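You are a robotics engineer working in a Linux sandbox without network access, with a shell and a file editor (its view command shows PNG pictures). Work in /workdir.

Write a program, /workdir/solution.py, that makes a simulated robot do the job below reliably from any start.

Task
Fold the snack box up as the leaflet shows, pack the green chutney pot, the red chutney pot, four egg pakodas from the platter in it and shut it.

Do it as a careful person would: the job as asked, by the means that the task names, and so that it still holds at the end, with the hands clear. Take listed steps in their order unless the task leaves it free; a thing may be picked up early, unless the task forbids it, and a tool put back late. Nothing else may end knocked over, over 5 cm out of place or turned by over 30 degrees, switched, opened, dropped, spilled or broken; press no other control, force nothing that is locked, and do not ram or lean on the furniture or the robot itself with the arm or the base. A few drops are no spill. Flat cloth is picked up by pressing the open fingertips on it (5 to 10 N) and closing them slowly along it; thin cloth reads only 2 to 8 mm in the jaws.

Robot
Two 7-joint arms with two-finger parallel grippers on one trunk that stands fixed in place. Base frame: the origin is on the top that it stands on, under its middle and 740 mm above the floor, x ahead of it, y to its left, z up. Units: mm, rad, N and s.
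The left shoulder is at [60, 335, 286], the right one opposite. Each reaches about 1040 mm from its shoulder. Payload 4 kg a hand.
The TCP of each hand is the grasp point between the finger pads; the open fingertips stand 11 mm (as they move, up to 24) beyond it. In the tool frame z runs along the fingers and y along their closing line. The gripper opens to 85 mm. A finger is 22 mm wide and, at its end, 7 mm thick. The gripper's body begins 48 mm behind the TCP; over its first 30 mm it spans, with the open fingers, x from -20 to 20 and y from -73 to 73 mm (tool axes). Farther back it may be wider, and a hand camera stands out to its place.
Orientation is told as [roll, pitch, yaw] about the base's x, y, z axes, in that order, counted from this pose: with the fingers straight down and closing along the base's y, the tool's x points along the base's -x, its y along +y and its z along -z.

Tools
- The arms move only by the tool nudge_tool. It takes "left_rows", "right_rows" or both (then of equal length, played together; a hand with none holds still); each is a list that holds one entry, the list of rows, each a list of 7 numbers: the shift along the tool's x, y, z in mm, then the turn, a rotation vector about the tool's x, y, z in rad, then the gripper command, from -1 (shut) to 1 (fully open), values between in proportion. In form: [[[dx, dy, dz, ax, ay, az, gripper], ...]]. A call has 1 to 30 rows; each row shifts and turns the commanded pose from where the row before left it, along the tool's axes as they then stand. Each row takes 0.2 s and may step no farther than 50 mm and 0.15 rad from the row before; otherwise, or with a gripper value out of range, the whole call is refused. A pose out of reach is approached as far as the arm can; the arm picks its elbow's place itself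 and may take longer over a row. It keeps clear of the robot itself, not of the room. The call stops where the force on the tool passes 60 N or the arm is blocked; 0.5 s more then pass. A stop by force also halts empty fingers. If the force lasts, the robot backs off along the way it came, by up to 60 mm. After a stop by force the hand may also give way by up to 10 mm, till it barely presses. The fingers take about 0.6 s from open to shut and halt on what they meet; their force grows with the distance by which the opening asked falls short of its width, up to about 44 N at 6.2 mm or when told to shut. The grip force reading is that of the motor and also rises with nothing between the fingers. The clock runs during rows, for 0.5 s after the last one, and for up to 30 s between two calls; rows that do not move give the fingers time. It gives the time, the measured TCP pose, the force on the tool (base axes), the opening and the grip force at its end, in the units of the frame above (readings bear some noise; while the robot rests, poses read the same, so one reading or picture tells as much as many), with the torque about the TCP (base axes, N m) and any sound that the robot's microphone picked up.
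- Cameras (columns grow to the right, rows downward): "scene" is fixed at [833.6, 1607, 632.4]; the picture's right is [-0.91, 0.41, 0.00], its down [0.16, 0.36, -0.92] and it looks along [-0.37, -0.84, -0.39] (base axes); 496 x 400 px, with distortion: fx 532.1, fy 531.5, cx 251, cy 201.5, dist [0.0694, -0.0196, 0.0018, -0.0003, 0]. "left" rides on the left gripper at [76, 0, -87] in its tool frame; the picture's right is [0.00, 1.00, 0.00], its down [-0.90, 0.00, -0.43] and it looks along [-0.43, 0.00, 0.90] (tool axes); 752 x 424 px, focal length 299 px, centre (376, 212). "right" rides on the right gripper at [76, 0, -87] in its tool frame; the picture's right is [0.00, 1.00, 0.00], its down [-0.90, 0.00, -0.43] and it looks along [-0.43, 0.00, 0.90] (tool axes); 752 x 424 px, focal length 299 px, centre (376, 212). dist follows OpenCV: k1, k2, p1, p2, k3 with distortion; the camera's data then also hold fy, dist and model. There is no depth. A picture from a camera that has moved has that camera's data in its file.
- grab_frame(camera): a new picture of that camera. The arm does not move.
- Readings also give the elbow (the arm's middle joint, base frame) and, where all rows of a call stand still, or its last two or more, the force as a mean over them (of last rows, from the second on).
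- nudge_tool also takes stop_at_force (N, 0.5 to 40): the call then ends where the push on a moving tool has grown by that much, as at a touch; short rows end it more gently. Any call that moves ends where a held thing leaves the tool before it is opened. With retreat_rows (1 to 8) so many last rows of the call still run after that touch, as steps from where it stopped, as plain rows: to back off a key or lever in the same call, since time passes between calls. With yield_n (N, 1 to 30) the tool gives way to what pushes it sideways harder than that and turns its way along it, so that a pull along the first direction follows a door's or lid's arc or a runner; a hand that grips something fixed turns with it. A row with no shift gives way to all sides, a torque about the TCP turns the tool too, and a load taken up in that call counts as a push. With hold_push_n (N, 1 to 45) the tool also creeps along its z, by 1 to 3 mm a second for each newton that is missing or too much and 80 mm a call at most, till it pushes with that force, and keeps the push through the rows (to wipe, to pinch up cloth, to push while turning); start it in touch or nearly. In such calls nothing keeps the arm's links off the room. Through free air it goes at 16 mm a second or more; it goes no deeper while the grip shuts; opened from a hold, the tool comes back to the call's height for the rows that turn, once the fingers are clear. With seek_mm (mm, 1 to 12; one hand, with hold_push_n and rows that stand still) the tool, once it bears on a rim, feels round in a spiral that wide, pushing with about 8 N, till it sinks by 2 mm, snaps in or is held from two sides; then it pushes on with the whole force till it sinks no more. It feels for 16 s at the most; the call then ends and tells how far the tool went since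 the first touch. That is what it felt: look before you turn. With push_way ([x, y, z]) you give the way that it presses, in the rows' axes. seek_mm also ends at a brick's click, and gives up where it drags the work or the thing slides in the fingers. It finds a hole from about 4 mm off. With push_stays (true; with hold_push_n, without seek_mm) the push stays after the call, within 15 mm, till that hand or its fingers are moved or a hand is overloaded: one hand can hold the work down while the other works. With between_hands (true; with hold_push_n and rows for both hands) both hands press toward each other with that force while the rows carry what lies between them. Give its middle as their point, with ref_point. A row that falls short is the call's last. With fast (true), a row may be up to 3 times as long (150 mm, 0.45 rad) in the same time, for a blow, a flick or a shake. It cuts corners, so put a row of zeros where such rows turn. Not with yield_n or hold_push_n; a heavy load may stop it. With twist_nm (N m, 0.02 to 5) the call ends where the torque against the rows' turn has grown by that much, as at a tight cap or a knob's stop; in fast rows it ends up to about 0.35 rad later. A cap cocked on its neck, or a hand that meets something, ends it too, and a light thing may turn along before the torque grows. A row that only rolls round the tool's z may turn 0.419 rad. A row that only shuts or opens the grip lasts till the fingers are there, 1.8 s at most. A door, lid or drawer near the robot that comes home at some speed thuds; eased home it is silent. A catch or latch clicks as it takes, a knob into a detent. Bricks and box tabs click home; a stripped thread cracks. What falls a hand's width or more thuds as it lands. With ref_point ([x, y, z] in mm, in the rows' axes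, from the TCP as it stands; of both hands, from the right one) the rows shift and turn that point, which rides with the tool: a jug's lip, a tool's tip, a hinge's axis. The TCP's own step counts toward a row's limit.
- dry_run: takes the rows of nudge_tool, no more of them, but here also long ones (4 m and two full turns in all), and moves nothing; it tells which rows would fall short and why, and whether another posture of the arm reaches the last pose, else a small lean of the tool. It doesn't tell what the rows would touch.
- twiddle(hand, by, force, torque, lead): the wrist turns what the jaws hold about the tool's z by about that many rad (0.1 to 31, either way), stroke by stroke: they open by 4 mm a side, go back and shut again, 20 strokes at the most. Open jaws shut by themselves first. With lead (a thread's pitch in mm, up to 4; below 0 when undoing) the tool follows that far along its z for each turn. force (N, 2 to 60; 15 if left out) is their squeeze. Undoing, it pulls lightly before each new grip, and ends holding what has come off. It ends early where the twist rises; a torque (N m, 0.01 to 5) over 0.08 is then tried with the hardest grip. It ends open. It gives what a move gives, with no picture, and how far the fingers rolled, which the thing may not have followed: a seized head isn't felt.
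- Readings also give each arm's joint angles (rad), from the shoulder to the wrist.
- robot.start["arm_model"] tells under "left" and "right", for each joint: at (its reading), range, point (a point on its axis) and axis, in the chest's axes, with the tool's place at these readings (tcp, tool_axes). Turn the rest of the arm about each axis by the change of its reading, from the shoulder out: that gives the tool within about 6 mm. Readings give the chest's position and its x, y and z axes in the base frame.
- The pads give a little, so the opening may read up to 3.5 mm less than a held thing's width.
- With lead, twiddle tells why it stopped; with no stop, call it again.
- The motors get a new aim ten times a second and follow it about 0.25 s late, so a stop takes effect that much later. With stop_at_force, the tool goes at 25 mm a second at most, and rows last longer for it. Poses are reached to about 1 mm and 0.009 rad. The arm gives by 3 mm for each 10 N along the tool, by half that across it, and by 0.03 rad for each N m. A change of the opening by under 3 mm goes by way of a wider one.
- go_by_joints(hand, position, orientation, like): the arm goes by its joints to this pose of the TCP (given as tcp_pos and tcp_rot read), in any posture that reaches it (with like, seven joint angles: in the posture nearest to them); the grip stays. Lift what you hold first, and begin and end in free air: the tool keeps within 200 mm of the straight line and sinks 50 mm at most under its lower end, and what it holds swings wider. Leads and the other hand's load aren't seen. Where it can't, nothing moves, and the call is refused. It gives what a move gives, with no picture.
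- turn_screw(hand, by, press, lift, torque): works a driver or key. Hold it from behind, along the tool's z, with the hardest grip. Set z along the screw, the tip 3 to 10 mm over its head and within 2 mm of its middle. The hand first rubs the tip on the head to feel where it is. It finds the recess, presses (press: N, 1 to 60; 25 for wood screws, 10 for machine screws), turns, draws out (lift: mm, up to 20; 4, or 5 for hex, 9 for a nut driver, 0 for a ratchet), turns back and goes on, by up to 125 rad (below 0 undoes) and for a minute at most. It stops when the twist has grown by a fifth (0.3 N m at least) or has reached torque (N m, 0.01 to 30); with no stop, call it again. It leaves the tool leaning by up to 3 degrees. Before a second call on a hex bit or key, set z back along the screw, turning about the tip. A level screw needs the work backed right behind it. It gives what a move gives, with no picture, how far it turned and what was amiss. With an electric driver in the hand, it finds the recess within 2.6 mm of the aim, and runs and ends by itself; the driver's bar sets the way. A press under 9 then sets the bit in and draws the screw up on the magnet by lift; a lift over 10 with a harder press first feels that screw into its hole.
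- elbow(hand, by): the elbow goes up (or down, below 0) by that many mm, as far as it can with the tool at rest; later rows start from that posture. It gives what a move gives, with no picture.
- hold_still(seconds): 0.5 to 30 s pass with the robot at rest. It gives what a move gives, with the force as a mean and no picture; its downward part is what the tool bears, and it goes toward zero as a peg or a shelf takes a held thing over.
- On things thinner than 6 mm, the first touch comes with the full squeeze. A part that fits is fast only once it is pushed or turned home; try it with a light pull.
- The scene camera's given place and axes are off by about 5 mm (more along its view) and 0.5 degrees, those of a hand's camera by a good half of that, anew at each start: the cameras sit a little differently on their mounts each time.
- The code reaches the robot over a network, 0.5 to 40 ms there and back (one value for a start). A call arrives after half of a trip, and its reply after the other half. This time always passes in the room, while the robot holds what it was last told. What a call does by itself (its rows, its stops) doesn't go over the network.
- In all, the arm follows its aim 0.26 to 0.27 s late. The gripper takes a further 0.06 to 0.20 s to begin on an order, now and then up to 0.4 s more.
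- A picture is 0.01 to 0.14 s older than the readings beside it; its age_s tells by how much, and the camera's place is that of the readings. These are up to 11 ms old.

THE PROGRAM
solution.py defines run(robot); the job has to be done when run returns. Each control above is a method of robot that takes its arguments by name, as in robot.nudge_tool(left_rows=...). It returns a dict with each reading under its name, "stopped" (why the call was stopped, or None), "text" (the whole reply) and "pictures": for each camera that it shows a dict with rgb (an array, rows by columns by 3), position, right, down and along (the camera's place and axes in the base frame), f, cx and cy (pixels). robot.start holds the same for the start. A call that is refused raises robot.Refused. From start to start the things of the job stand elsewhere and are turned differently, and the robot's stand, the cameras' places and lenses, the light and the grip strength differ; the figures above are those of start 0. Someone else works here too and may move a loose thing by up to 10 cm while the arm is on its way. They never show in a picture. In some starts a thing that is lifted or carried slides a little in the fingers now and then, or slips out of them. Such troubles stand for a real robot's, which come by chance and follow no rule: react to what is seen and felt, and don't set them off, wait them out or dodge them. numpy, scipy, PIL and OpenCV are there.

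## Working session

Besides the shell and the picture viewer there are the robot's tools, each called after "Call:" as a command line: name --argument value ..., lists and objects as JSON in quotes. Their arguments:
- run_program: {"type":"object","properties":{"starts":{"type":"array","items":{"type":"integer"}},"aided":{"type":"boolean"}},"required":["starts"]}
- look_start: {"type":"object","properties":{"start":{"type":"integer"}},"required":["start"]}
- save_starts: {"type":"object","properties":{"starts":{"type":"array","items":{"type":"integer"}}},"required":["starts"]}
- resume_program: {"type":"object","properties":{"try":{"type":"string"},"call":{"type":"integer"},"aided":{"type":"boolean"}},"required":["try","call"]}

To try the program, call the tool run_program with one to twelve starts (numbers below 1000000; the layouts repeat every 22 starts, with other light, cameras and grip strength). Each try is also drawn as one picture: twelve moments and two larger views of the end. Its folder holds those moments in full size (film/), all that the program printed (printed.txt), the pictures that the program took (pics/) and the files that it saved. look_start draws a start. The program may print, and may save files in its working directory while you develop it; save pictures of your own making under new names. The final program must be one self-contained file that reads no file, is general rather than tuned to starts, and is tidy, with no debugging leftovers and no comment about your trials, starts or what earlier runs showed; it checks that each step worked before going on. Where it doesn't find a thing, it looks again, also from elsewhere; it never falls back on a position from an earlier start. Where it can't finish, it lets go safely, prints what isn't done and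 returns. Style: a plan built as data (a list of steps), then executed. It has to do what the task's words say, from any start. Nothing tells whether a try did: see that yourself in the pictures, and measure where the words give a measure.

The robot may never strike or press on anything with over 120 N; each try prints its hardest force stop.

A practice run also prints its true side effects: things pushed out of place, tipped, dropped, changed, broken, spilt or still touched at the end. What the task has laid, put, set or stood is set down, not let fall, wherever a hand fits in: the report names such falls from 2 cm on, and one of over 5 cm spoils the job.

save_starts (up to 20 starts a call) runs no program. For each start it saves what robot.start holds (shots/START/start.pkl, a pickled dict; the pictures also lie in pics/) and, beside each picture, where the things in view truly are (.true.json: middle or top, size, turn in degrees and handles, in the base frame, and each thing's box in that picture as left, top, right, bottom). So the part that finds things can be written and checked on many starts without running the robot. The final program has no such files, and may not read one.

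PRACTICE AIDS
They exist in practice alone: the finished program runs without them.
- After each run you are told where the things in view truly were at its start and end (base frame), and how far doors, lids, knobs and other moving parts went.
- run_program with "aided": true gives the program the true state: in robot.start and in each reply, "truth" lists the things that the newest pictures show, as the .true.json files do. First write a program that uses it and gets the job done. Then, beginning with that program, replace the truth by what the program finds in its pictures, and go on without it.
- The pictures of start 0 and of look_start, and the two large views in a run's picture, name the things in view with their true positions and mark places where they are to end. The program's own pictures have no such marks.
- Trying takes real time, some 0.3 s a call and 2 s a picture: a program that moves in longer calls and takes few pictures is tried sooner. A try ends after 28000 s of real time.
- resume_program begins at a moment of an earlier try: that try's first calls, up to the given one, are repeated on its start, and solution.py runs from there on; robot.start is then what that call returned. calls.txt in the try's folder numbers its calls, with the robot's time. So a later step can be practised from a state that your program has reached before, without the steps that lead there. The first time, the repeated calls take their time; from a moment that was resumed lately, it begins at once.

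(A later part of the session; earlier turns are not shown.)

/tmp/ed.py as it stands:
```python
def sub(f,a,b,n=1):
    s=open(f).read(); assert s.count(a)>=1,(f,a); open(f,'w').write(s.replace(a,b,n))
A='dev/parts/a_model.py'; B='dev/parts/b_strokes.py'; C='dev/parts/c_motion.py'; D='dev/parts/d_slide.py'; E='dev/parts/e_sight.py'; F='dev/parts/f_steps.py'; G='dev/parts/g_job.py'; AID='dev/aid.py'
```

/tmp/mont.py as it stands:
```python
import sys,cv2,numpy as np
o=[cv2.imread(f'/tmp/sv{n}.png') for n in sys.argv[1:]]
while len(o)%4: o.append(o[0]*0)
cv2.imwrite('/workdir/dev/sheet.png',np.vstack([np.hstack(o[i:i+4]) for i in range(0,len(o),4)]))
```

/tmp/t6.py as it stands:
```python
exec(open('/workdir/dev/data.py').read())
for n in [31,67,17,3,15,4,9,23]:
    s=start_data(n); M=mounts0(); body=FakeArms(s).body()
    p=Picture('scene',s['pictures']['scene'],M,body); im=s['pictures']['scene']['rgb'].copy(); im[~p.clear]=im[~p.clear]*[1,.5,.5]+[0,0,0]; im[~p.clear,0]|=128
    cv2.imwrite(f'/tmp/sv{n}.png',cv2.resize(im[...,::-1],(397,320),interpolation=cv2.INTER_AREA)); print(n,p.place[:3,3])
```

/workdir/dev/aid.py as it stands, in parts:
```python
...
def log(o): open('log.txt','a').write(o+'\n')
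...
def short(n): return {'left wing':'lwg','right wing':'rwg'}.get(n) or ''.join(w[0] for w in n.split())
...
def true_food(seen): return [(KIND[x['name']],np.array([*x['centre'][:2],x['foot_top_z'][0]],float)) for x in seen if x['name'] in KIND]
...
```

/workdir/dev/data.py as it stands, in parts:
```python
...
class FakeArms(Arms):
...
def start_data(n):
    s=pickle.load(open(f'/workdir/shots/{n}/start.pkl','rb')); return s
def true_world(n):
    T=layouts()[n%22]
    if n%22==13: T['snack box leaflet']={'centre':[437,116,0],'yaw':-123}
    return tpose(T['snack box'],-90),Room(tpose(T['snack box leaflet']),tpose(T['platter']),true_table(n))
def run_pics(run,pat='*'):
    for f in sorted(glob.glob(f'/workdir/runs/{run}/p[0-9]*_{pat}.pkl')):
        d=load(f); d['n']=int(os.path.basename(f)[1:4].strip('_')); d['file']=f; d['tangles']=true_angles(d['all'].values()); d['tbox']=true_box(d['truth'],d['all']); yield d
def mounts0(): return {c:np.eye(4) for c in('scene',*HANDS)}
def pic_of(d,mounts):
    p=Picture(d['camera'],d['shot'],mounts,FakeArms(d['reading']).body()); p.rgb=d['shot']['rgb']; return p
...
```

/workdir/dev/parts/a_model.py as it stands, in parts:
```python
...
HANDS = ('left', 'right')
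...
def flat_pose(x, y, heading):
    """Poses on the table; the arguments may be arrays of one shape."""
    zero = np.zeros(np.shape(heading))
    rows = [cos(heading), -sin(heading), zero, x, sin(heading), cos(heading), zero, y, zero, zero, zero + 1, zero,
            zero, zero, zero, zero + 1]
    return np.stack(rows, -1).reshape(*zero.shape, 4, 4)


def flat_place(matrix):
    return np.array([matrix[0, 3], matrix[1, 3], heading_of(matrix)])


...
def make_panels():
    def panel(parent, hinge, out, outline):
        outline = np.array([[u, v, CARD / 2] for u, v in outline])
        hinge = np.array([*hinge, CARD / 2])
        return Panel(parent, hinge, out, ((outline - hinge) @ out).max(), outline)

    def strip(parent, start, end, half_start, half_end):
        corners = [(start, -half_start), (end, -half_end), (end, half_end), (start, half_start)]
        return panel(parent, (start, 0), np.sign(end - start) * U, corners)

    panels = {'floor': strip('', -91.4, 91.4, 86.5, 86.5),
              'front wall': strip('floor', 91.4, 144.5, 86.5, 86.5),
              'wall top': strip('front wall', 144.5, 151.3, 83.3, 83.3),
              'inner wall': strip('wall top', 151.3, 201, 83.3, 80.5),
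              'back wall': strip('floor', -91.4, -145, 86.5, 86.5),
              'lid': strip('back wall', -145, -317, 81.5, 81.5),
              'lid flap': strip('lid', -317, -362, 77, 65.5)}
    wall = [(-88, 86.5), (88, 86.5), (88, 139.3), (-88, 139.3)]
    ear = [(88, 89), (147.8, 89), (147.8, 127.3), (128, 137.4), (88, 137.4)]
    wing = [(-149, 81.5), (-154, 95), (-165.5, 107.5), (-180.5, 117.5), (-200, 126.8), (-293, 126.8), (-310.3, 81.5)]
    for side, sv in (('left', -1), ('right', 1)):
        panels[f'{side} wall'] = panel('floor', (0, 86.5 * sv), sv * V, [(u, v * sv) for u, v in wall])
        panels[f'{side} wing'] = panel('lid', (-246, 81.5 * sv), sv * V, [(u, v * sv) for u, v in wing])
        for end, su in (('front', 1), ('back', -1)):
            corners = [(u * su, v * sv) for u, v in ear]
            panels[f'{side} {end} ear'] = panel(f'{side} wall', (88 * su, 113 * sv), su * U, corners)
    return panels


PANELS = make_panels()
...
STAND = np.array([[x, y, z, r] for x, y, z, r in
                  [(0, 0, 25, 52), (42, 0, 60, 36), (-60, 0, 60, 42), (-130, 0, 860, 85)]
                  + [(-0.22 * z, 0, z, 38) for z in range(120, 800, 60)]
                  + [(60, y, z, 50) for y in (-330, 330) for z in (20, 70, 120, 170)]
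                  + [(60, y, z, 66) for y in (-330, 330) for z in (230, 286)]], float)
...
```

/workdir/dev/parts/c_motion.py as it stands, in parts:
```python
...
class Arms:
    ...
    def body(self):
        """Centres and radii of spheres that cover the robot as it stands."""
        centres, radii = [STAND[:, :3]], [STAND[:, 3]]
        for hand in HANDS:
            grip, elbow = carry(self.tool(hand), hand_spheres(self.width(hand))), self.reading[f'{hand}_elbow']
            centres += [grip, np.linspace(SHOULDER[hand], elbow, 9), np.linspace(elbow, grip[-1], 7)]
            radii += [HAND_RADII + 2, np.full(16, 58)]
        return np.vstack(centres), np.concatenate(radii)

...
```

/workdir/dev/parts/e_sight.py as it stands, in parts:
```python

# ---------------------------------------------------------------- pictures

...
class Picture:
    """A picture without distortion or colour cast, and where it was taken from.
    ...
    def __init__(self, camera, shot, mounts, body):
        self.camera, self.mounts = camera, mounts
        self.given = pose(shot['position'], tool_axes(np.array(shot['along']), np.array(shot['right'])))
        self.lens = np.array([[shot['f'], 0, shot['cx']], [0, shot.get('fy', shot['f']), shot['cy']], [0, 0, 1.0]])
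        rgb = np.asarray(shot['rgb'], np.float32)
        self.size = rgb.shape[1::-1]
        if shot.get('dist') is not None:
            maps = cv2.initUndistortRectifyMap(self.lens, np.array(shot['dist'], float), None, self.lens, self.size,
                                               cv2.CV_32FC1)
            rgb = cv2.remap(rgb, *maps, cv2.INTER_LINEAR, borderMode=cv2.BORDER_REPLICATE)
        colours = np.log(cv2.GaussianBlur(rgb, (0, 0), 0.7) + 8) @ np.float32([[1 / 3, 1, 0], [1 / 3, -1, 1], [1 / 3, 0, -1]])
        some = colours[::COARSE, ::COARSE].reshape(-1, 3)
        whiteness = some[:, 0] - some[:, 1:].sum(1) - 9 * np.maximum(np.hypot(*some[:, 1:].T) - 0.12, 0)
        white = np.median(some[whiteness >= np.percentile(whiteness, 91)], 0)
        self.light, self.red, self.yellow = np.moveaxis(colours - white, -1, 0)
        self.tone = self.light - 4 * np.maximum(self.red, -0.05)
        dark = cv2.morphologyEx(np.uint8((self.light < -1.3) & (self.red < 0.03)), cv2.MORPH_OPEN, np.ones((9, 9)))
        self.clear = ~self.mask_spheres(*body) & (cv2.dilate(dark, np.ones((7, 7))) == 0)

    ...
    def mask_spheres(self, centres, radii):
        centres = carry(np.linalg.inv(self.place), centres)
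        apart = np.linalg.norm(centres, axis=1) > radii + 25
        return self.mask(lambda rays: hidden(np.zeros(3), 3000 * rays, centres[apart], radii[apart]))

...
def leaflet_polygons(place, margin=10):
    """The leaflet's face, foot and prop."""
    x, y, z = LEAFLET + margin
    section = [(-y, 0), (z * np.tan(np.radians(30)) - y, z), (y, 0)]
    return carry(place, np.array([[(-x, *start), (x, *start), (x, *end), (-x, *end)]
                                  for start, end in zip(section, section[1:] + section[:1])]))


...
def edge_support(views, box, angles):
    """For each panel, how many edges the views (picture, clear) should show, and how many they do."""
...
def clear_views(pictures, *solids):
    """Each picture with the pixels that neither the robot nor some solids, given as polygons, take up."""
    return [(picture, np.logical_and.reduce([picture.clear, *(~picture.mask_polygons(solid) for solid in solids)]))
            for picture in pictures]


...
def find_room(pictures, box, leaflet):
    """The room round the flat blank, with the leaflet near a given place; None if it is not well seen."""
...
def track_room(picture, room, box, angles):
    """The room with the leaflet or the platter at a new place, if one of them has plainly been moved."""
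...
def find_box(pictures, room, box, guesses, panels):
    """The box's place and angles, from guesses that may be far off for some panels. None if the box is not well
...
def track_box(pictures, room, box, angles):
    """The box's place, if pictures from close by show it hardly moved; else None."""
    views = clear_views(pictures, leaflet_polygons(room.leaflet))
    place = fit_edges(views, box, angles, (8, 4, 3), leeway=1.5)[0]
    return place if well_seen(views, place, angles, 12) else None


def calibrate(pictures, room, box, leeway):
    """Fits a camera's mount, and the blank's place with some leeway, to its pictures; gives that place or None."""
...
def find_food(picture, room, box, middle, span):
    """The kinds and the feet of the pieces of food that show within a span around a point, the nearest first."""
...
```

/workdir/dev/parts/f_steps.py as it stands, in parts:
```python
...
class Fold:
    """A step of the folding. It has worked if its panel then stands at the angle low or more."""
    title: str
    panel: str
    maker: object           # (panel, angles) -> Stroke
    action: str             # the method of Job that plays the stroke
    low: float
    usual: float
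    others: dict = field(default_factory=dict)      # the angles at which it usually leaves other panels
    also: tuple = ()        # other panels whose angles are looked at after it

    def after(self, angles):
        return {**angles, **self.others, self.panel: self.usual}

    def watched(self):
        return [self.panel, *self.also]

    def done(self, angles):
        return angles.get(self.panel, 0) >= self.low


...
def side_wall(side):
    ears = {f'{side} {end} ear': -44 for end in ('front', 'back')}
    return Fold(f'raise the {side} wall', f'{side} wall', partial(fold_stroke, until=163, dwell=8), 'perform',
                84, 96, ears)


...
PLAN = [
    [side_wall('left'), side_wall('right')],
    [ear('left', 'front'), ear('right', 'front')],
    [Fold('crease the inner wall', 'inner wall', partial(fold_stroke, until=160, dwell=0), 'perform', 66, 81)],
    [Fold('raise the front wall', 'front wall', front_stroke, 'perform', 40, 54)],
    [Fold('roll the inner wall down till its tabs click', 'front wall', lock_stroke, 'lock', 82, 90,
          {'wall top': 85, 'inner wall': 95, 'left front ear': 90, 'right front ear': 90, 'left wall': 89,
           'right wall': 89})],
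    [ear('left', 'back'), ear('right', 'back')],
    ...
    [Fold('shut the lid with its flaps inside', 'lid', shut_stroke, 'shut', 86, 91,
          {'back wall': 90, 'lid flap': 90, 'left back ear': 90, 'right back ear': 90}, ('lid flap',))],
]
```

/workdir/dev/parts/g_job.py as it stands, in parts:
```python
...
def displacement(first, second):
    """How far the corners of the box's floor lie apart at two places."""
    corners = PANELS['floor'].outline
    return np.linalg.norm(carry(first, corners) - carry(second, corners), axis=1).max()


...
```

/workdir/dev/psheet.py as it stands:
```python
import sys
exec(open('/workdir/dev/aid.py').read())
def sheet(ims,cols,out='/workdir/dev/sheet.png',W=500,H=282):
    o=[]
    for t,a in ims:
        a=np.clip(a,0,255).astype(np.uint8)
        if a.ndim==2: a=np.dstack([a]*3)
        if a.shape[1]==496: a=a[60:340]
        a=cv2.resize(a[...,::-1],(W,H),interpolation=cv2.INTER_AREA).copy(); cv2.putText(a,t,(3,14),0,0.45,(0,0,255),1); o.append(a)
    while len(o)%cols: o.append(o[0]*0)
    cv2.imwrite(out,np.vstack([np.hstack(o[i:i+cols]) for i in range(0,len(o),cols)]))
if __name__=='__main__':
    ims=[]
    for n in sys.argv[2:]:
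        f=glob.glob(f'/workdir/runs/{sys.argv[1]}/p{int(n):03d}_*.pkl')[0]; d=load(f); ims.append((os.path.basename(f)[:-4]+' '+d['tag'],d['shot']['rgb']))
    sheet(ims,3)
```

View /workdir/dev/sheet.png

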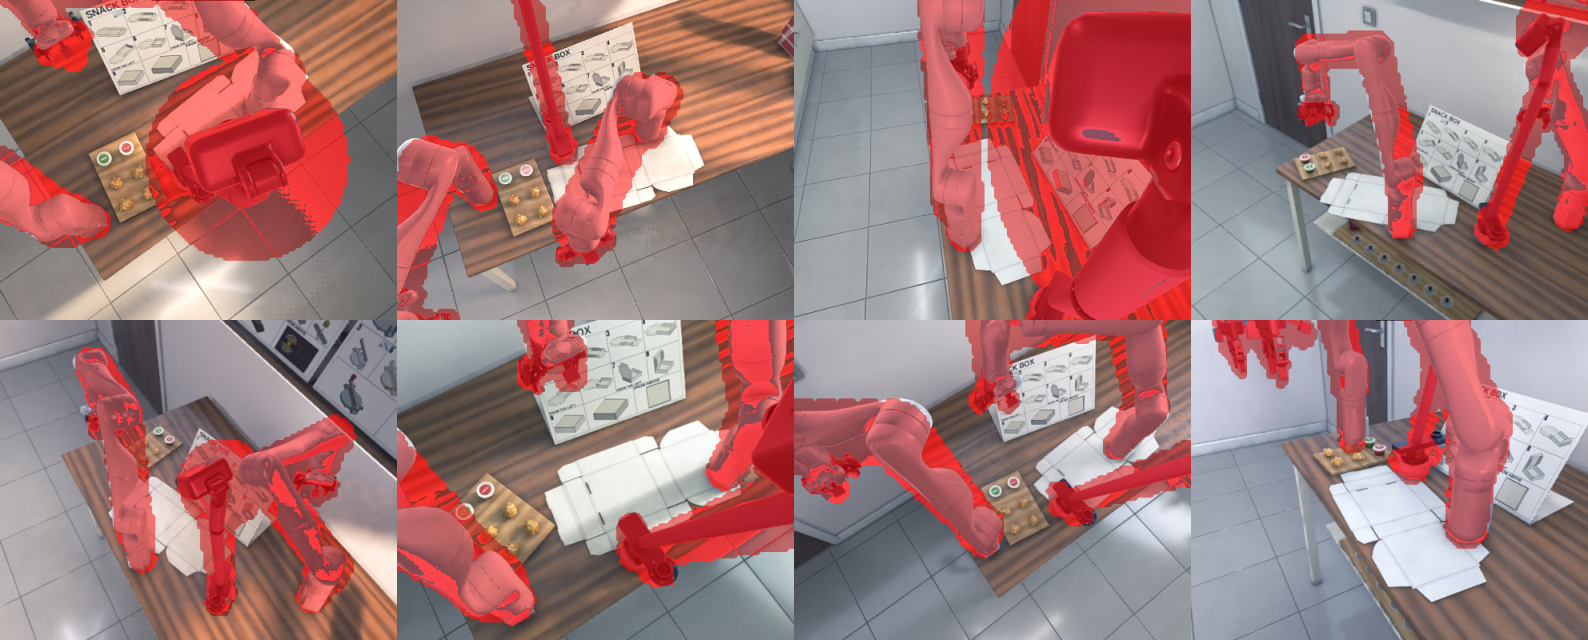

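```bash
cd /workdir; python - <<'E'
exec(open('/tmp/ed.py').read())
E_='/workdir/dev/parts/e_sight.py'
sub(E_,"""        dark = cv2.morphologyEx(np.uint8((self.light < -1.3) & (self.red < 0.03)), cv2.MORPH_OPEN, np.ones((9, 9)))
        self.clear = ~self.mask_spheres(*body) & (cv2.dilate(dark, np.ones((7, 7))) == 0)""","""        mast = (self.light < -0.7) & (self.light + 5 * (self.red + self.yellow) < -2) & (self.red < 0.03)
        mast = ndimage.binary_dilation(ndimage.binary_opening(mast, iterations=3), iterations=4)
        self.clear = ~self.mask_spheres(*body) & ~mast""")
sub(C,'''        """Centres and radii of spheres that cover the robot as it stands."""
        centres, radii = [STAND[:, :3]], [STAND[:, 3]]''','''        """Centres and radii of spheres that cover the robot as it stands, but for its dark mast."""
        feet = STAND[STAND[:, 0] >= 0]
        centres, radii = [feet[:, :3]], [feet[:, 3]]''')
sub(C,"np.full(16, 58)]","np.full(16, 54)]")
E
python /tmp/t6.py >/dev/null; python /tmp/mont.py 31 67 17 3 15 4 9 23; cp dev/sheet.png dev/sheet2.png; OMP_NUM_THREADS=1 python /tmp/t5.py 0 2 > /tmp/o1 & OMP_NUM_THREADS=1 python /tmp/t5.py 1 2 >/tmp/o2; wait; cat /tmp/o1 /tmp/o2 | sort -n | tr -s ' ' | sed 's/\[.*s//' | tr '\n' '|'
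```

```text
0: 21/1 9/0 21/2 |1: 10/0 37/-1 7/-0 |2: 8/2 13/0 2/0 |3: 12/-1 11/2 10/0 |4: 6/-1 2/0 5/-1 |5: 16/2 10/-2 6/0 |6: 3/0 16/2 11/-0 |7: 12/0 24/-0 9/-0 |8: 5/-2 16/-0 5/-0 |9: 9/-2 13/0 12/0 |10: 15/0 7/-1 16/0 |11: 14/0 20/0 1/0 |12: 7/0 16/-1 3/0 |13: 9/-1 6/-1 5/0 |14: 2/1 4/-0 4/-2 |15: 12/1 17/-0 7/-0 |16: 24/-0 19/0 11/0 |17: 11/-0 13/0 4/0 |18: 11/-0 15/0 3/-0 |19: 10/-0 27/2 12/-0 |20: 0/0 4/0 5/-0 |21: 11/2 9/-3 10/-2 |22: 10/-0 4/0 4/1 |23: 8/1 25/0 40/-4 |24: 1/0 10/1 8/-0 |27: 5/0 17/-1 2/0 |28: 10/2 10/3 5/-0 |29: 2/0 6/-1 6/0 |31: 21/-2 22/2 15/0 |33: 9/2 22/-1 7/1 |35: 2/1 15/-1 8/0 |36: 12/0 7/0 5/0 |42: 21/0 8/-1 5/-0 |43: 10/-1 8/0 1/-0 |44: 23/0 16/0 14/2 |45: 1/1 24/0 6/-1 |49: 5/0 3/-3 4/0 |50: 4/-2 3/0 3/0 |51: 4/0 2/0 5/0 |55: 14/-0 8/-1 6/0 |57: 5/0 8/0 5/-1 |58: 20/0 22/2 5/0 |64: 4/-0 6/-2 2/0 |65: 7/0 10/0 3/0 |66: 12/-1 8/-1 6/0 |67: 12/2 33/-2 16/-0 |
```

View /workdir/dev/sheet2.png

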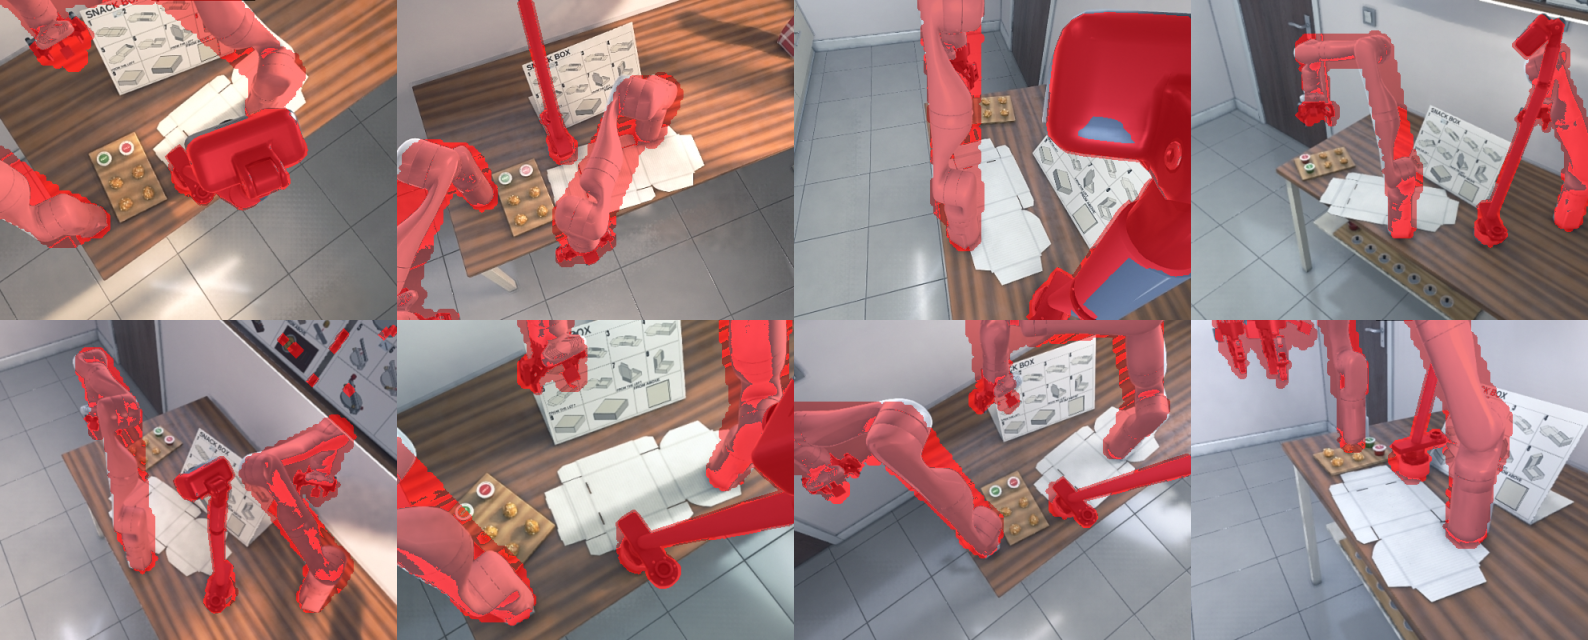

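```bash
cd /workdir; python - <<'E'
exec(open('/tmp/ed.py').read())
sub(F,'''    also: tuple = ()        # other panels whose angles are looked at after it

    def after(self, angles):
        return {**angles, **self.others, self.panel: self.usual}

    def watched(self):
        return [self.panel, *self.also]
''','''    also: tuple = ()        # other panels that may end at any angle
    mishaps: tuple = ()     # angles at which the panels may stand if it works only in part

    def after(self, angles):
        return {**angles, **self.others, self.panel: self.usual}

    def outcomes(self, angles):
        return [self.after(angles), angles, *({**angles, **mishap} for mishap in self.mishaps)]

    def watched(self):
        return [self.panel, *self.also]
''')
sub(F,'''                84, 96, ears)''','''                84, 96, ears, tuple(ears))''')
sub(F,"""           'right wall': 89})],""","""           'right wall': 89}, mishaps=({'front wall': 53, 'wall top': 45, 'inner wall': 74},))],""")
sub(F,"""'right back ear': 90}, ('lid flap',))],""","""'right back ear': 90}, ('lid flap',),
          tuple({'back wall': 88, 'lid': lid, 'lid flap': flap} for lid, flap in ((40, 45), (55, 0), (72, 0))))],""")
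E
cat > /tmp/t3.py <<'E'
exec(open('/workdir/dev/data.py').read())
np.set_printoptions(precision=1)
def err(a,b,sym=360):
    d=flat_place(a)-flat_place(b); d[2]=(d[2]+sym/2)%sym-sym/2; return f'{np.hypot(*d[:2]):.0f}/{d[2]:.0f}'
def calibrated(run):
    room=true_world(int(run.split('start')[1]))[1]; M=mounts0(); D=list(run_pics(run)); allp=[]
    for h in HANDS:
        P=[pic_of(d,M) for d in D if d['camera']==h and d['n']<15]; b=calibrate(P,room,D[0]['tbox'],10); allp+=P
    s=start_data(int(run.split('start')[1])); p=Picture('scene',s['pictures']['scene'],M,FakeArms(s).body()); ok=calibrate([p],room,b,0.01)
    r=find_room([p]+allp,b,room.leaflet); print('room',ok is not None,err(r.leaflet,room.leaflet),err(r.platter,room.platter,180))
    return r,M,D
def chain(run):
    room,M,D=calibrated(run); own={}; prev={}; steps=[s for g in PLAN for s in g if isinstance(s,Fold)]; step=None
    for a,s in zip(D,D[1:]):
        if s['camera']=='scene' and a['tag']=='' and s['tbox'] is not None:
            P=[pic_of(a,M),pic_of(s,M)]; t=time.time()
            c=[x for x in steps if a['angles']==x.after(a['angles']) and prev!=x.after(prev) and type(a['angles'][x.panel])==int]
            if c: step=c[-1]
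            elif not any(open(f'runs/{run}/log.txt').read().count(f"@{s['n']} {w}") for w in['recover']): step=None
            if (run[9:],a['n'])==('13',34): step=steps[0]
            panels=step.watched() if step else []; G=step.outcomes(own) if step else [own]
            tb=a['tbox'] if a['tbox'] is not None else s['tbox']; T=s['tangles']
            r=track_room(P[1],room,a['box'],G[0])
            if r is not room: print('ROOM MOVED',err(r.leaflet,room.leaflet),err(r.platter,room.platter,180))
            x=find_box(P,room,a['box'],G,panels); prev=a['angles']
            if x is None: print(a['n'],'NONE',find_box.margin,panels); continue
            b,ang=x; v=clear_views(P,leaflet_polygons(room.leaflet)); due,sh=edge_support(v,b,ang)
            yield a,v,b,ang,panels,f"{a['n']} {time.time()-t:.0f}s e{displacement(b,tb):.1f} {sh.sum():.0f}/{due.sum():.0f} m{find_box.margin:.0f} "+' '.join(f'{short(n)}{"*"*(n in panels)}{ang.get(n,0):.0f}/{T.get(n,0):.0f}' for i,n in enumerate(PANELS) if abs(ang.get(n,0)-T.get(n,0))>7.5 and n not in('wall top',) or n in panels[:1])
            own=ang; box=b
        elif a['tag']=='glance' and (s['tag']!='glance'):
            i=D.index(a); P=[pic_of(x,M) for x in D[i-1:i+1] if x['tag']=='glance']; b0=a['box']; v=clear_views(P,leaflet_polygons(room.leaflet))
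            x=track_box(P,room,b0,own); due,sh=edge_support(v,b0 if x is None else x,own)
            bad=[track_box(P,room,b0@flat_pose(*m),own) for m in((25,0,0),(0,25,0),(-60,30,5),(0,0,10))]
            yield a,v,b0,own,[],f"  g{a['n']} "+('NONE' if x is None else f'{displacement(x,b0):.1f}')+f' {sh.sum():.0f}/{due.sum():.0f} '+' '.join(f'bad{k}:{displacement(y,b0):.0f}' for k,y in enumerate(bad) if y is not None and displacement(y,b0)>4)
if __name__=='__main__':
  for run in sys.argv[1:]:
    for x in chain(run): print(x[-1],end=' |' if x[-1][0]==' ' else '\n')
E
OMP_NUM_THREADS=1 python /tmp/t3.py 062_start3 > /tmp/o1 & OMP_NUM_THREADS=1 python /tmp/t3.py 062_start13 062_start4 >/tmp/o2; wait; cat /tmp/o1 /tmp/o2
cat > /tmp/t7.py <<'E'
exec(open('/tmp/t3.py').read().split("if __name__")[0])
room,M,D=calibrated('062_start3')
for d in D:
    if 383<d['n']<470 and d['tag']!='glance':
        t=time.time(); p=pic_of(d,M); F=find_food(p,room,d['box'],(room.platter[:3,3]+d['box'][:3,3])/2,360); T=true_food(d['truth'])
        o=[]
        for k,f,sc in F:
            e=min([(np.linalg.norm((f-g)[:2]),j) for j,(kk,g) in enumerate(T) if kk==k] or [(99,0)]); o.append(f'{k[0]}{e[0]:.0f}({sc:.2f})')
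        print(d['n'],d['tag'],len(T),*o,f'{time.time()-t:.1f}s')
E
python /tmp/t7.py
```

```text
room True 2/0 3/0
room True 2/-1 4/-0
room True 2/0 3/0
384  6 p2(0.82) p3(0.79) p1(0.85) p4(0.84) g319(0.35) g1(0.91) r1(0.98) g191(0.47) 0.1s
386 food 6 p3(0.68) p0(0.82) p2(0.51) g1(0.89) r1(0.95) 0.1s
396 food 6 p12(0.40) g1(0.90) 0.1s
398  6 p3(0.80) p1(0.84) p0(0.82) p2(0.87) r1(0.63) 0.1s
400 food 6 p10(0.63) p5(0.58) p6(0.49) r1(0.97) p115(0.36) 0.1s
410 food 6 p7(0.69) p11(0.59) r0(0.95) p9(0.61) g1(0.90) 0.1s
412  6 p3(0.80) p2(0.84) p0(0.82) p1(0.87) p393(0.39) 0.1s
414 food 6 p2(0.55) p2(0.80) r3(0.38) p2(0.69) p1(0.84) 0.1s
424 food 6 p12(0.54) p20(0.44) g1(0.92) p1(0.69) 0.1s
426  6 p2(0.81) p2(0.85) g64(0.30) p0(0.81) 0.1s
428 food 6 p2(0.73) p2(0.68) r3(0.57) p2(0.76) 0.1s
439 food 6 p8(0.68) p11(0.73) r0(0.98) p1(0.72) p2(0.70) 0.1s
441  6 p2(0.81) p2(0.85) p4(0.57) g57(0.32) p6(0.68) 0.1s
443 food 6 p4(0.57) r1(0.97) p2(0.85) p4(0.62) p6(0.55) g1(0.90) 0.1s
453 food 6 p15(0.61) p3(0.41) g0(0.89) p2(0.56) p2(0.42) 0.1s
455  6 p1(0.83) r2(0.98) p2(0.71) g3(0.87) p5(0.61) g400(0.36) g420(0.35) 0.1s
457 food 6 p1(0.73) r1(0.94) p2(0.65) g1(0.91) p4(0.54) 0.1s
468 food 6 r1(0.99) p2(0.66) p2(0.56) p2(0.44) 0.1sTraceback (most recent call last):
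  File "/tmp/t3.py", line 37, in <module>
    for x in chain(run): print(x[-1],end=' |' if x[-1][0]==' ' else '\n')
             ~~~~~^^^^^
  File "/tmp/t3.py", line 31, in chain
    i=D.index(a); P=[pic_of(x,M) for x in D[i-1:i+1] if x['tag']=='glance']; b0=a['box']; v=clear_views(P,leaflet_polygons(room.leaflet))
ValueError: The truth value of an array with more than one element is ambiguous. Use a.any() or a.all()
Traceback (most recent call last):
  File "/tmp/t3.py", line 37, in <module>
    for x in chain(run): print(x[-1],end=' |' if x[-1][0]==' ' else '\n')
             ~~~~~^^^^^
  File "/tmp/t3.py", line 31, in chain
    i=D.index(a); P=[pic_of(x,M) for x in D[i-1:i+1] if x['tag']=='glance']; b0=a['box']; v=clear_views(P,leaflet_polygons(room.leaflet))
ValueError: The truth value of an array with more than one element is ambiguous. Use a.any() or a.all()
```

```bash
cd /workdir; sed -i 's/i=D.index(a);/i=[x["n"] for x in D].index(a["n"]);/' /tmp/t3.py; OMP_NUM_THREADS=1 python /tmp/t3.py 062_start3 > /tmp/o1 & OMP_NUM_THREADS=1 python /tmp/t3.py 062_start13 062_start4 >/tmp/o2; wait; cat /tmp/o1 /tmp/o2
```

```text
room True 2/0 3/0
  g16 1.0 45/50  |21 0s e1.5 141/145 minf 
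  g25 2.2 100/120  |35 2s e3.3 149/156 m12 lw*9/9 lbe*-44/0
40 2s e3.3 150/156 m15 lw*8/9 lbe*-42/0
  g43 0.4 47/60  |48 0s e3.1 98/103 minf lbe-42/0
  g52 3.9 85/131  |63 2s e1.2 169/176 m29 lw*94/95
  g66 1.6 53/59 bad0:25 |72 0s e2.1 179/194 minf 
  g76 1.4 146/189  |89 2s e1.6 189/206 m35 rw*94/95
  g93 2.2 78/105  |103 1s e3.6 170/191 m6 rfe*78/80
  g107 1.1 73/93  |117 1s e1.5 139/160 m7 lfe*82/80
  g121 1.2 78/104  |133 1s e1.2 161/171 m21 iw*87/81
  g137 1.3 55/72  |149 1s e1.6 128/148 m29 fw*56/0
154 1s e1.4 121/144 m31 fw*56/0
  g158 3.4 56/78  |168 1s e1.1 125/145 m27 fw*56/54
  g172 2.2 142/203  |196 1s e0.6 88/105 m11 fw*55/55
201 1s e1.3 99/117 m21 fw*55/55
  g205 1.9 121/175  |221 1s e1.4 98/110 m12 fw*90/55 lfe82/90
226 1s e1.4 88/102 m13 fw*90/55 iw74/89 lfe82/90
  g230 1.9 97/154  |254 1s e0.9 93/106 m11 fw*90/90 iw74/88 lfe82/90 rfe82/90
  g257 0.7 39/41  |263 0s e1.2 130/145 minf iw74/88 lfe82/90 rfe82/90
  g267 1.7 73/91  |277 1s e1.4 143/163 m8 iw74/90 lfe82/90 rfe82/90 rbe*81/-44
282 1s e1.7 169/192 m8 iw74/90 lfe82/90 rfe82/90 rbe*81/80
  g286 1.1 95/99  |296 1s e1.8 137/155 m7 iw74/90 lfe82/90 lbe*80/-44 rfe82/90
301 1s e2.1 166/185 m7 iw74/90 lfe82/90 lbe*80/80 rfe82/90
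  g304 2.0 35/46  |310 0s e2.5 128/142 minf iw74/90 lfe82/90 rfe82/90
  g314 0.9 89/123  |324 1s e4.4 96/118 m15 iw74/90 lwg*84/85 lfe82/90 rfe82/90
  g328 1.5 137/193  |340 1s e2.0 134/149 m17 iw74/90 lfe82/90 rwg*89/90 rfe82/90
  g344 1.7 69/104  |352 1s e1.0 145/189 m5 iw74/92 lfe82/90 rwg*87/90 rfe82/90
  g356 NONE 40/106  |367 1s e1.4 172/193 m6 iw74/92 lf*58/46 lfe82/90 rfe82/90
  g371 NONE 36/87  |381 1s e3.9 135/161 m43 iw74/92 bw*29/28 lfe82/90 rfe82/90
  g392 1.9 26/34  |  g406 1.5 20/26  |  g420 2.3 38/53 bad0:25 |  g435 2.5 29/43 bad0:25 |  g449 NONE 19/62  |  g464 NONE 20/53  |  g470 3.5 28/40  |476 0s e2.2 155/193 minf iw74/99 lfe82/90 rfe82/90
  g480 3.0 50/79  |490 2s e5.9 68/80 m43 iw74/101 bw89/28 l*65/69 lfe82/90 rfe82/90
495 2s e1.7 95/101 m45 iw74/101 bw87/28 l*66/68 lfe82/90 lbe91/83 rfe82/90
  g499 NONE 41/66  |509 2s e3.5 71/77 m43 iw74/101 bw87/28 l*68/70 lfe82/90 lbe91/83 rfe82/90
514 2s e3.8 89/104 m48 iw74/101 bw87/28 l*67/69 lfe82/90 rfe82/90
  g518 1.6 40/62  |528 2s e1.7 70/76 m36 iw74/101 bw85/28 l*65/66 lfe82/90 rfe82/90
533 3s e4.1 94/107 m39 iw74/101 bw87/28 l*62/66 lfe82/90 rfe82/90
  g537 1.5 44/63  |547 2s e2.1 74/86 m34 iw74/101 bw85/28 l*67/67 lfe82/90 rfe82/90
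552 3s e2.2 89/105 m46 iw74/101 bw85/28 l*67/67 lfe82/90 rfe82/90
  g556 1.8 43/63  |566 2s e2.6 74/87 m40 iw74/101 bw86/28 l*67/68 lfe82/90 rfe82/90
room True 2/-1 4/-0
  g16 1.4 61/65  |21 0s e1.5 143/149 minf 
  g25 1.2 142/153  |34 2s e1.1 189/203 m37 lw*75/76
  g38 2.2 172/228  |49 3s e0.7 205/223 m39 rw*95/96
  g53 0.3 177/229  |65 2s e1.5 178/205 m20 lw*95/96
  g69 2.2 127/152  |79 1s e0.8 164/176 m7 rfe*83/82
  g83 1.0 117/150  |94 1s e1.2 183/194 m7 lfe*81/81
  g98 0.8 83/102  |106 1s e1.8 152/159 m16 iw*74/76 rw79/88
  g110 1.7 61/98  |120 1s e2.3 163/176 m35 fw*51/0
125 1s e2.1 178/197 m41 fw*51/51
  g129 1.9 152/233  |145 1s e2.3 112/124 m7 fw*89/90
  g148 1.7 50/67  |155 0s e1.4 124/140 minf 
  g159 1.5 92/108  |169 1s e2.0 178/196 m8 rbe*81/80
  g172 0.9 59/72  |178 1s e1.7 130/148 m3 rbe*82/80
  g181 0.7 54/60  |187 1s e1.9 130/149 m4 rbe*82/80
  g190 0.9 52/65  |196 1s e1.7 130/148 m3 rbe*82/80
  g199 0.7 55/66 bad0:25 |205 1s e1.7 129/147 m3 rbe*82/80
room True 0/0 4/-2
  g15 1.5 59/71  |21 0s e2.6 98/103 minf 
  g25 1.1 141/154  |37 1s e1.0 129/139 m20 lw*95/96
  g40 1.1 67/78  |46 0s e0.6 83/86 minf 
  g50 0.9 139/175  |62 2s e1.6 164/181 m34 rw*96/96 rbe*-45/0
  g66 1.2 98/121  |76 1s e1.1 179/197 m6 lfe*83/82
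  g80 0.4 103/144  |90 1s e1.1 150/169 m8 rfe*85/85
  g94 0.3 55/79  |103 1s e2.1 157/170 m25 iw*79/74
  g107 1.4 91/142  |119 1s e0.6 138/166 m38 fw*53/51
  g123 0.8 151/185  |146 1s e0.3 118/139 m26 fw*53/52
151 1s e0.7 123/145 m26 fw*53/52
  g155 0.7 232/285  |176 1s e6.3 92/118 m14 fw*97/90
  g179 1.8 35/51  |185 0s e6.2 127/176 minf fw97/90
  g189 0.8 155/205  |196 0s e1.5 165/200 minf fw97/90
  g200 0.7 147/182  |205 0s e2.4 165/200 minf fw97/90
  g209 1.1 172/205  |214 0s e2.7 163/202 minf fw97/90
  g218 1.1 116/137  |223 0s e2.7 165/203 minf fw97/90
```

```bash
cd /workdir; sed -n 110,290p dev/parts/c_motion.py; cat dev/fake.py
```

```text
    def holds_food(self, hand):
        return self.width(hand) > max(self.opening[hand] + 0.7, 24) and self.squeeze(hand) > 5

    def set_down(self, hand, put, unsure=16.0):
        """Lowers a piece till it stands, feeling for the last of the way; lets go of it and lifts the hand."""
        self.follow({hand: [shifted(put, unsure * UP)]}, carrying=True)
        self.play({hand: [shifted(put, rise * UP) for rise in (10, 5, 2, -1, -4)]}, stop_at_force=2.5, carrying=True)
        self.settle()
        self.follow({hand: [shifted(self.aim[hand], rise * UP) for rise in (0, 0, 0, 0, 20, 72)]},
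                    {hand: self.width(hand) + 10})

    def press(self, hand, force):
        """Presses straight down and keeps the push up till the hand is moved."""
        axes = self.tool(hand)[:3, :3]
        row = [0.0] * 6 + [2 * self.opening[hand] / FULL_OPENING - 1]
        for _ in range(4):
            reply = self.note(self.robot.nudge_tool(
                **{f'{hand}_rows': [[row] * 5]}, hold_push_n=float(force), push_stays=True,
                push_way=(axes.T @ unit(give(axes, -UP))).tolist()))
            if 'left the tool' not in (reply['stopped'] or ''):
                return

    def wait(self, seconds):
        self.note(self.robot.hold_still(seconds=float(seconds)))

    def settle(self):
        """Takes the poses that free hands have reached as their aims."""
        for hand in HANDS:
            if hand not in self.pressing:
                self.aim[hand] = self.tool(hand)

    def joints(self, hand):
        return np.array(self.reading[f'{hand}_joint angles'])

    def elbow_drift(self, hand):
        """The way from the elbow to where the planning assumes it."""
        return arm_spheres(hand, posture_for(hand, self.tool(hand))[0])[2] - self.reading[f'{hand}_elbow']

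    def mind_elbow(self, hand):
        drift = self.elbow_drift(hand)
        if np.linalg.norm(drift) > 85 and abs(drift[2]) > 8:
            with suppress(self.robot.Refused):
                self.note(self.robot.elbow(hand=hand, by=float(np.clip(drift[2], -300, 300))))

    def astray(self, hand):
        return np.linalg.norm(self.elbow_drift(hand)) > 170 or (self.joints(hand)[1] < 0) != bool(ELBOW_SWIVEL[hand])

    def take_posture(self, hand, tool):
        """Goes to a pose by the joints, into the posture that the planning assumes."""
        now = self.joints(hand)
        posture = posture_for(hand, tool)[0]
        elbow = arm_spheres(hand, posture)[2] - SHOULDER[hand]
        swing, lift = np.arctan2(elbow[1], elbow[0]), np.arccos(elbow[2] / UPPER_ARM)
        like = np.r_[swing, lift, 0, sum(elbow_angles(posture[2])), posture[3:]] * JOINT_SIGNS[hand]
        if ELBOW_SWIVEL[hand]:
            like[:3] = like[0] + np.copysign(np.pi, now[0]), -lift, np.copysign(1.75, now[2])
        angles = Rotation.from_matrix(tool[:3, :3] @ DOWN_POSE).as_euler('xyz')
        self.note(self.robot.go_by_joints(hand=hand, position=tool[:3, 3].tolist(), orientation=angles.tolist(),
                                          like=like.tolist()))
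        self.settle()


SLOWNESS = np.array([2, 2, 0.004, 1, 1, 0.8])     # s for each unit of a posture's parts


def travel_time(hand, start, tools):
    """A rough time in s from one pose to others."""
    return (abs(posture_for(hand, tools)[0] - posture_for(hand, start)[0]) * SLOWNESS).max(-1)


class NoWay(Trouble):
    """The hands cannot get there."""


class Route:
    """Finds paths that keep the hands clear of everything. A state holds the postures of both arms."""

    def __init__(self, room, box, angles, openings, free_hands, carrying):
        self.room, self.to_box, self.angles = room, np.linalg.inv(box), angles
        self.spheres = {hand: hand_spheres(openings[hand]) for hand in HANDS}
        self.free_hands, self.carrying, self.needed = free_hands, carrying, 0

    def gaps(self, states):
        bodies, found = [], []
        for hand, postures in zip(HANDS, np.swapaxes(states, 0, 1)):
            tools = tool_for(hand, postures)
            free, body = self.room.freedom(hand, tools, self.spheres[hand])
            bodies.append(body)
            if hand in self.free_hands:
                found += [free, card_gap(carry(self.to_box, body), BODY_RADII, self.angles) - 4,
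                          (body[..., 2] - BODY_RADII).min(-1) - 20]
                if hand == self.carrying:
                    found.append(card_gap(carry(self.to_box @ tools, 13 * UP[None]), 22, self.angles))
        return np.array([*found, sphere_gap(bodies[0], BODY_RADII, bodies[1], BODY_RADII) - 8]).T

    @staticmethod
    def line(start, end, fineness=1):
        """The states after start, a row's time apart."""
        shift = max(np.linalg.norm(np.diff(tool_for(hand, np.array([start[n], end[n]]))[:, :3, 3], axis=0))
                    for n, hand in enumerate(HANDS))
        count = int(max((abs(end - start) * SLOWNESS).max() / 0.2, shift / 55)) + 1
        return np.linspace(start, end, fineness * count + 1)[1:]

    def advance(self, start, end):
        """The states on the line that can be reached, and whether these are all."""
        states = self.line(start, end, 3)
        clear = np.logical_and.accumulate((self.gaps(states) >= self.needed).all(-1))
        return states[clear], clear[-1]

    def search(self, ends, movers, rng, tries):
        """Grows a tree of ways from either end till the two meet; gives the corners of the way found."""
        if self.advance(*ends)[1]:
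            return list(ends)
        trees = [[[end]] for end in ends]
        for attempt in range(tries):
            grown, met = trees[attempt % 2], trees[1 - attempt % 2]
            spread = min(0.3 + attempt / 60, 1.3) * np.array([0.5, 0.2, 90, 0.25, 0.25, 0.5])
            aim = ends[0] + rng.uniform(0, 1, (2, 1)) * (ends[1] - ends[0]) + spread * rng.normal([0, 1, 0, 0, 1, 0], 1, (2, 6))
            way = self.nearest(grown, np.where(movers[:, None], aim, ends[0]))
            moved = movers & (rng.uniform(size=2) < 0.7) if movers.all() else movers
            states, _ = self.advance(way[-1], np.where(moved[:, None], aim, way[-1]))
            if len(states) > 3:
                grown.append(way + [states[-2]])
                rest = self.nearest(met, states[-2])
                if self.advance(states[-2], rest[-1])[1]:
                    return (grown[-1] + rest[::-1])[::-1 if attempt % 2 else 1]
        return None

    @staticmethod
    def nearest(ways, state):
        return ways[int((((np.array([way[-1] for way in ways]) - state) * SLOWNESS) ** 2).sum((1, 2)).argmin())]

    def by_turns(self, ends, rng):
        """A way on which one arm swings aside and waits there while the other one goes to its goal."""
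        for swing, (hand, first) in product((0, 50, -35, 115), zip(HANDS, np.eye(2, dtype=bool))):
            stops, way = ends[[0, 0, 1, 1]], level(swing * np.sign(SHOULDER[hand][1]))
            stops[1:3, first] = posture_for(hand, pose(SHOULDER[hand] + 360 * way - 80 * UP, tool_axes(-UP, way)))[0]
            if (self.gaps(stops) >= self.needed).all():
                corners = [stops[0]]
                for leg, movers in enumerate((first, ~first, first)):
                    found = corners and self.search(stops[leg:leg + 2], movers, rng, 150)
                    corners = found and corners + found[1:]
                if corners:
                    return corners
        return None

    def shorten(self, corners, rng):
        for _ in range(25):
            first, last = sorted(rng.uniform(0, len(corners) - 1, 2))
            cut = [corners[int(at)] + at % 1 * (corners[int(at) + 1] - corners[int(at)]) for at in (first, last)]
            if int(first) < int(last) and self.advance(*cut)[1]:
                corners = corners[:int(first) + 1] + cut + corners[int(last) + 1:]
        way, at = corners[:1], 0
        while at < len(corners) - 1:
            at = next((to for to in range(len(corners) - 1, at + 1, -1) if self.advance(corners[at], corners[to])[1]),
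                      at + 1)
            way.append(corners[at])
        return way

    def plan(self, starts, goals, rng):
        """The paths to the goals. A free hand that has no goal moves only if it must let the other one pass."""
        ends = np.array([[posture_for(hand, tools[hand])[0] for hand in HANDS] for tools in (starts, starts | goals)])
        self.needed = np.minimum(self.gaps(ends).min(0) - 3, 0)
        told, free = (np.isin(HANDS, list(hands)) for hands in (goals, self.free_hands))
        corners = (self.search(ends, told, rng, 120) or self.search(ends, free, rng, 250)
                   or (self.by_turns(ends, rng) if free.all() else None) or self.search(ends, free, rng, 600))
        if corners is None:
            raise NoWay('there is no free way for the hands')
        if len(corners) > 2:
            corners = self.shorten(corners, rng)
        states = np.vstack([self.line(start, end) for start, end in zip(corners, corners[1:])])
        return {hand: tool_for(hand, states[:, n]) for n, hand in enumerate(HANDS)
                if hand in goals or np.ptp(states[:, n], axis=0).max() > 1e-6}
"""kinematic stand-in: planning only"""
exec(open('/workdir/dev/lib.py').read())
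from types import SimpleNamespace
class Fake:
    Refused=KeyError
    def __init__(s,n):
        s.start=pickle.load(open(f'/workdir/shots/{n%22}/start.pkl','rb')); s.r={k:v for k,v in s.start.items() if k!='pictures'}; s.r['stopped']=None; s.t=0; s.calls=0
        s.T={h:pose(s.r[h+'_tcp_pos'],Rotation.from_euler('xyz',s.r[h+'_tcp_rot']).as_matrix()@DOWN_POSE) for h in HANDS}
    def reply(s):
        for h in HANDS: s.r[h+'_tcp_pos']=s.T[h][:3,3].copy(); s.r[h+'_tcp_rot']=Rotation.from_matrix(s.T[h][:3,:3]@DOWN_POSE).as_euler('xyz')
        for h in HANDS: s.r[h+'_elbow']=arm_spheres(h,posture_for(h,s.T[h])[0])[2]
        s.r['text']=''; s.calls+=1; s.r['heard']='click'; return dict(s.r)
    def nudge_tool(s,**k):
        for h in HANDS:
            if h+'_rows' in k:
                rows=k[h+'_rows'][0]
                for r in rows: s.T[h]=s.T[h]@pose(r[:3],Rotation.from_rotvec(r[3:6]).as_matrix())
                w=(r[6]+1)*42.5; s.r[h+'_opening']=max(w,3) ; s.r[h+'_finger_force']=20 if w<43 else 0; s.r[h+'_ft_force']=[0,0,k.get('hold_push_n',0)]
        s.t+=0.2*len(rows)+0.5; return s.reply()
    def hold_still(s,seconds): s.t+=seconds; return s.reply()
    def go_by_joints(s,hand,position,orientation,like): s.T[hand]=pose(position,Rotation.from_euler('xyz',orientation).as_matrix()@DOWN_POSE); return s.reply()
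class Eyes:
    def __init__(s,robot,arms): s.arms=arms; s.left=[('green',(-39,78)),('red',(39,78))]+[('pakoda',p) for p in product((-39,39),(-82,-6))]; s.n=0
    def first(s,c): return None
    def take(s,c): s.n+=1; return SimpleNamespace(place=s.arms.tool(c)@CAMERA_POSE) if c in HANDS else None
    def survey(s,p): return s.world
    def calibrate(s,p,room,box): return box
    def track_room(s,p,room,box,angles): return room
    def find_box(s,p,room,box,angles,panels): return box,angles
    def track_box(s,hands,room,box,angles): s.n+=1; return box
    def find_food(s,p,room,box): return room,[(k,carry(room.platter,np.array([[*p,12.]]))[0]) for k,p in s.left]
    def track_food(s,hand,kind,foot):
        s.n+=1
        if foot[2]>10: s.left.remove(next(x for x in s.left if x[0]==kind))
        return foot
def trial(n,seed=0):
    rb=Fake(n); ELBOW_SWIVEL.update(left=0.,right=0.); j=Job(rb); box,room=world(n); out=[]; t0=time.time()
    if seed:
        g=np.random.default_rng(seed*100+n)
        for _ in range(200):
            b=shifted(box,g.uniform(40,100)*level(g.uniform(0,360))); pts=card_points({})
            if room.card_room(b,pts,pts[:0])>0 and room.on_table(carry(b,PANELS['floor'].outline))>-30: box=b; break
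    j.eyes.world=box,room
    do,sl=j.tick_off,j.slide
    def do2(step): do(step); out.append(''.join(w[0] for w in getattr(step,'panel','p').split()))
    def sl2(h,g,p,o): sl(h,g,p,o); out.append(f"[{h[0].upper()}{','.join(str(round(x)) for x in flat_place(j.box))}]")
    j.tick_off,j.slide=do2,sl2
    try: j.work(); res='ok'
    except Trouble as e: res=f'FAIL {e}'
    print(n,res,f'sim {rb.t:.0f}s calls {rb.calls} pics {j.eyes.n} cpu {time.time()-t0:.0f}s',' '.join(out),flush=True)
if __name__=='__main__':
    for a in sys.argv[1:]: trial(*map(int,a.split(':')))
```

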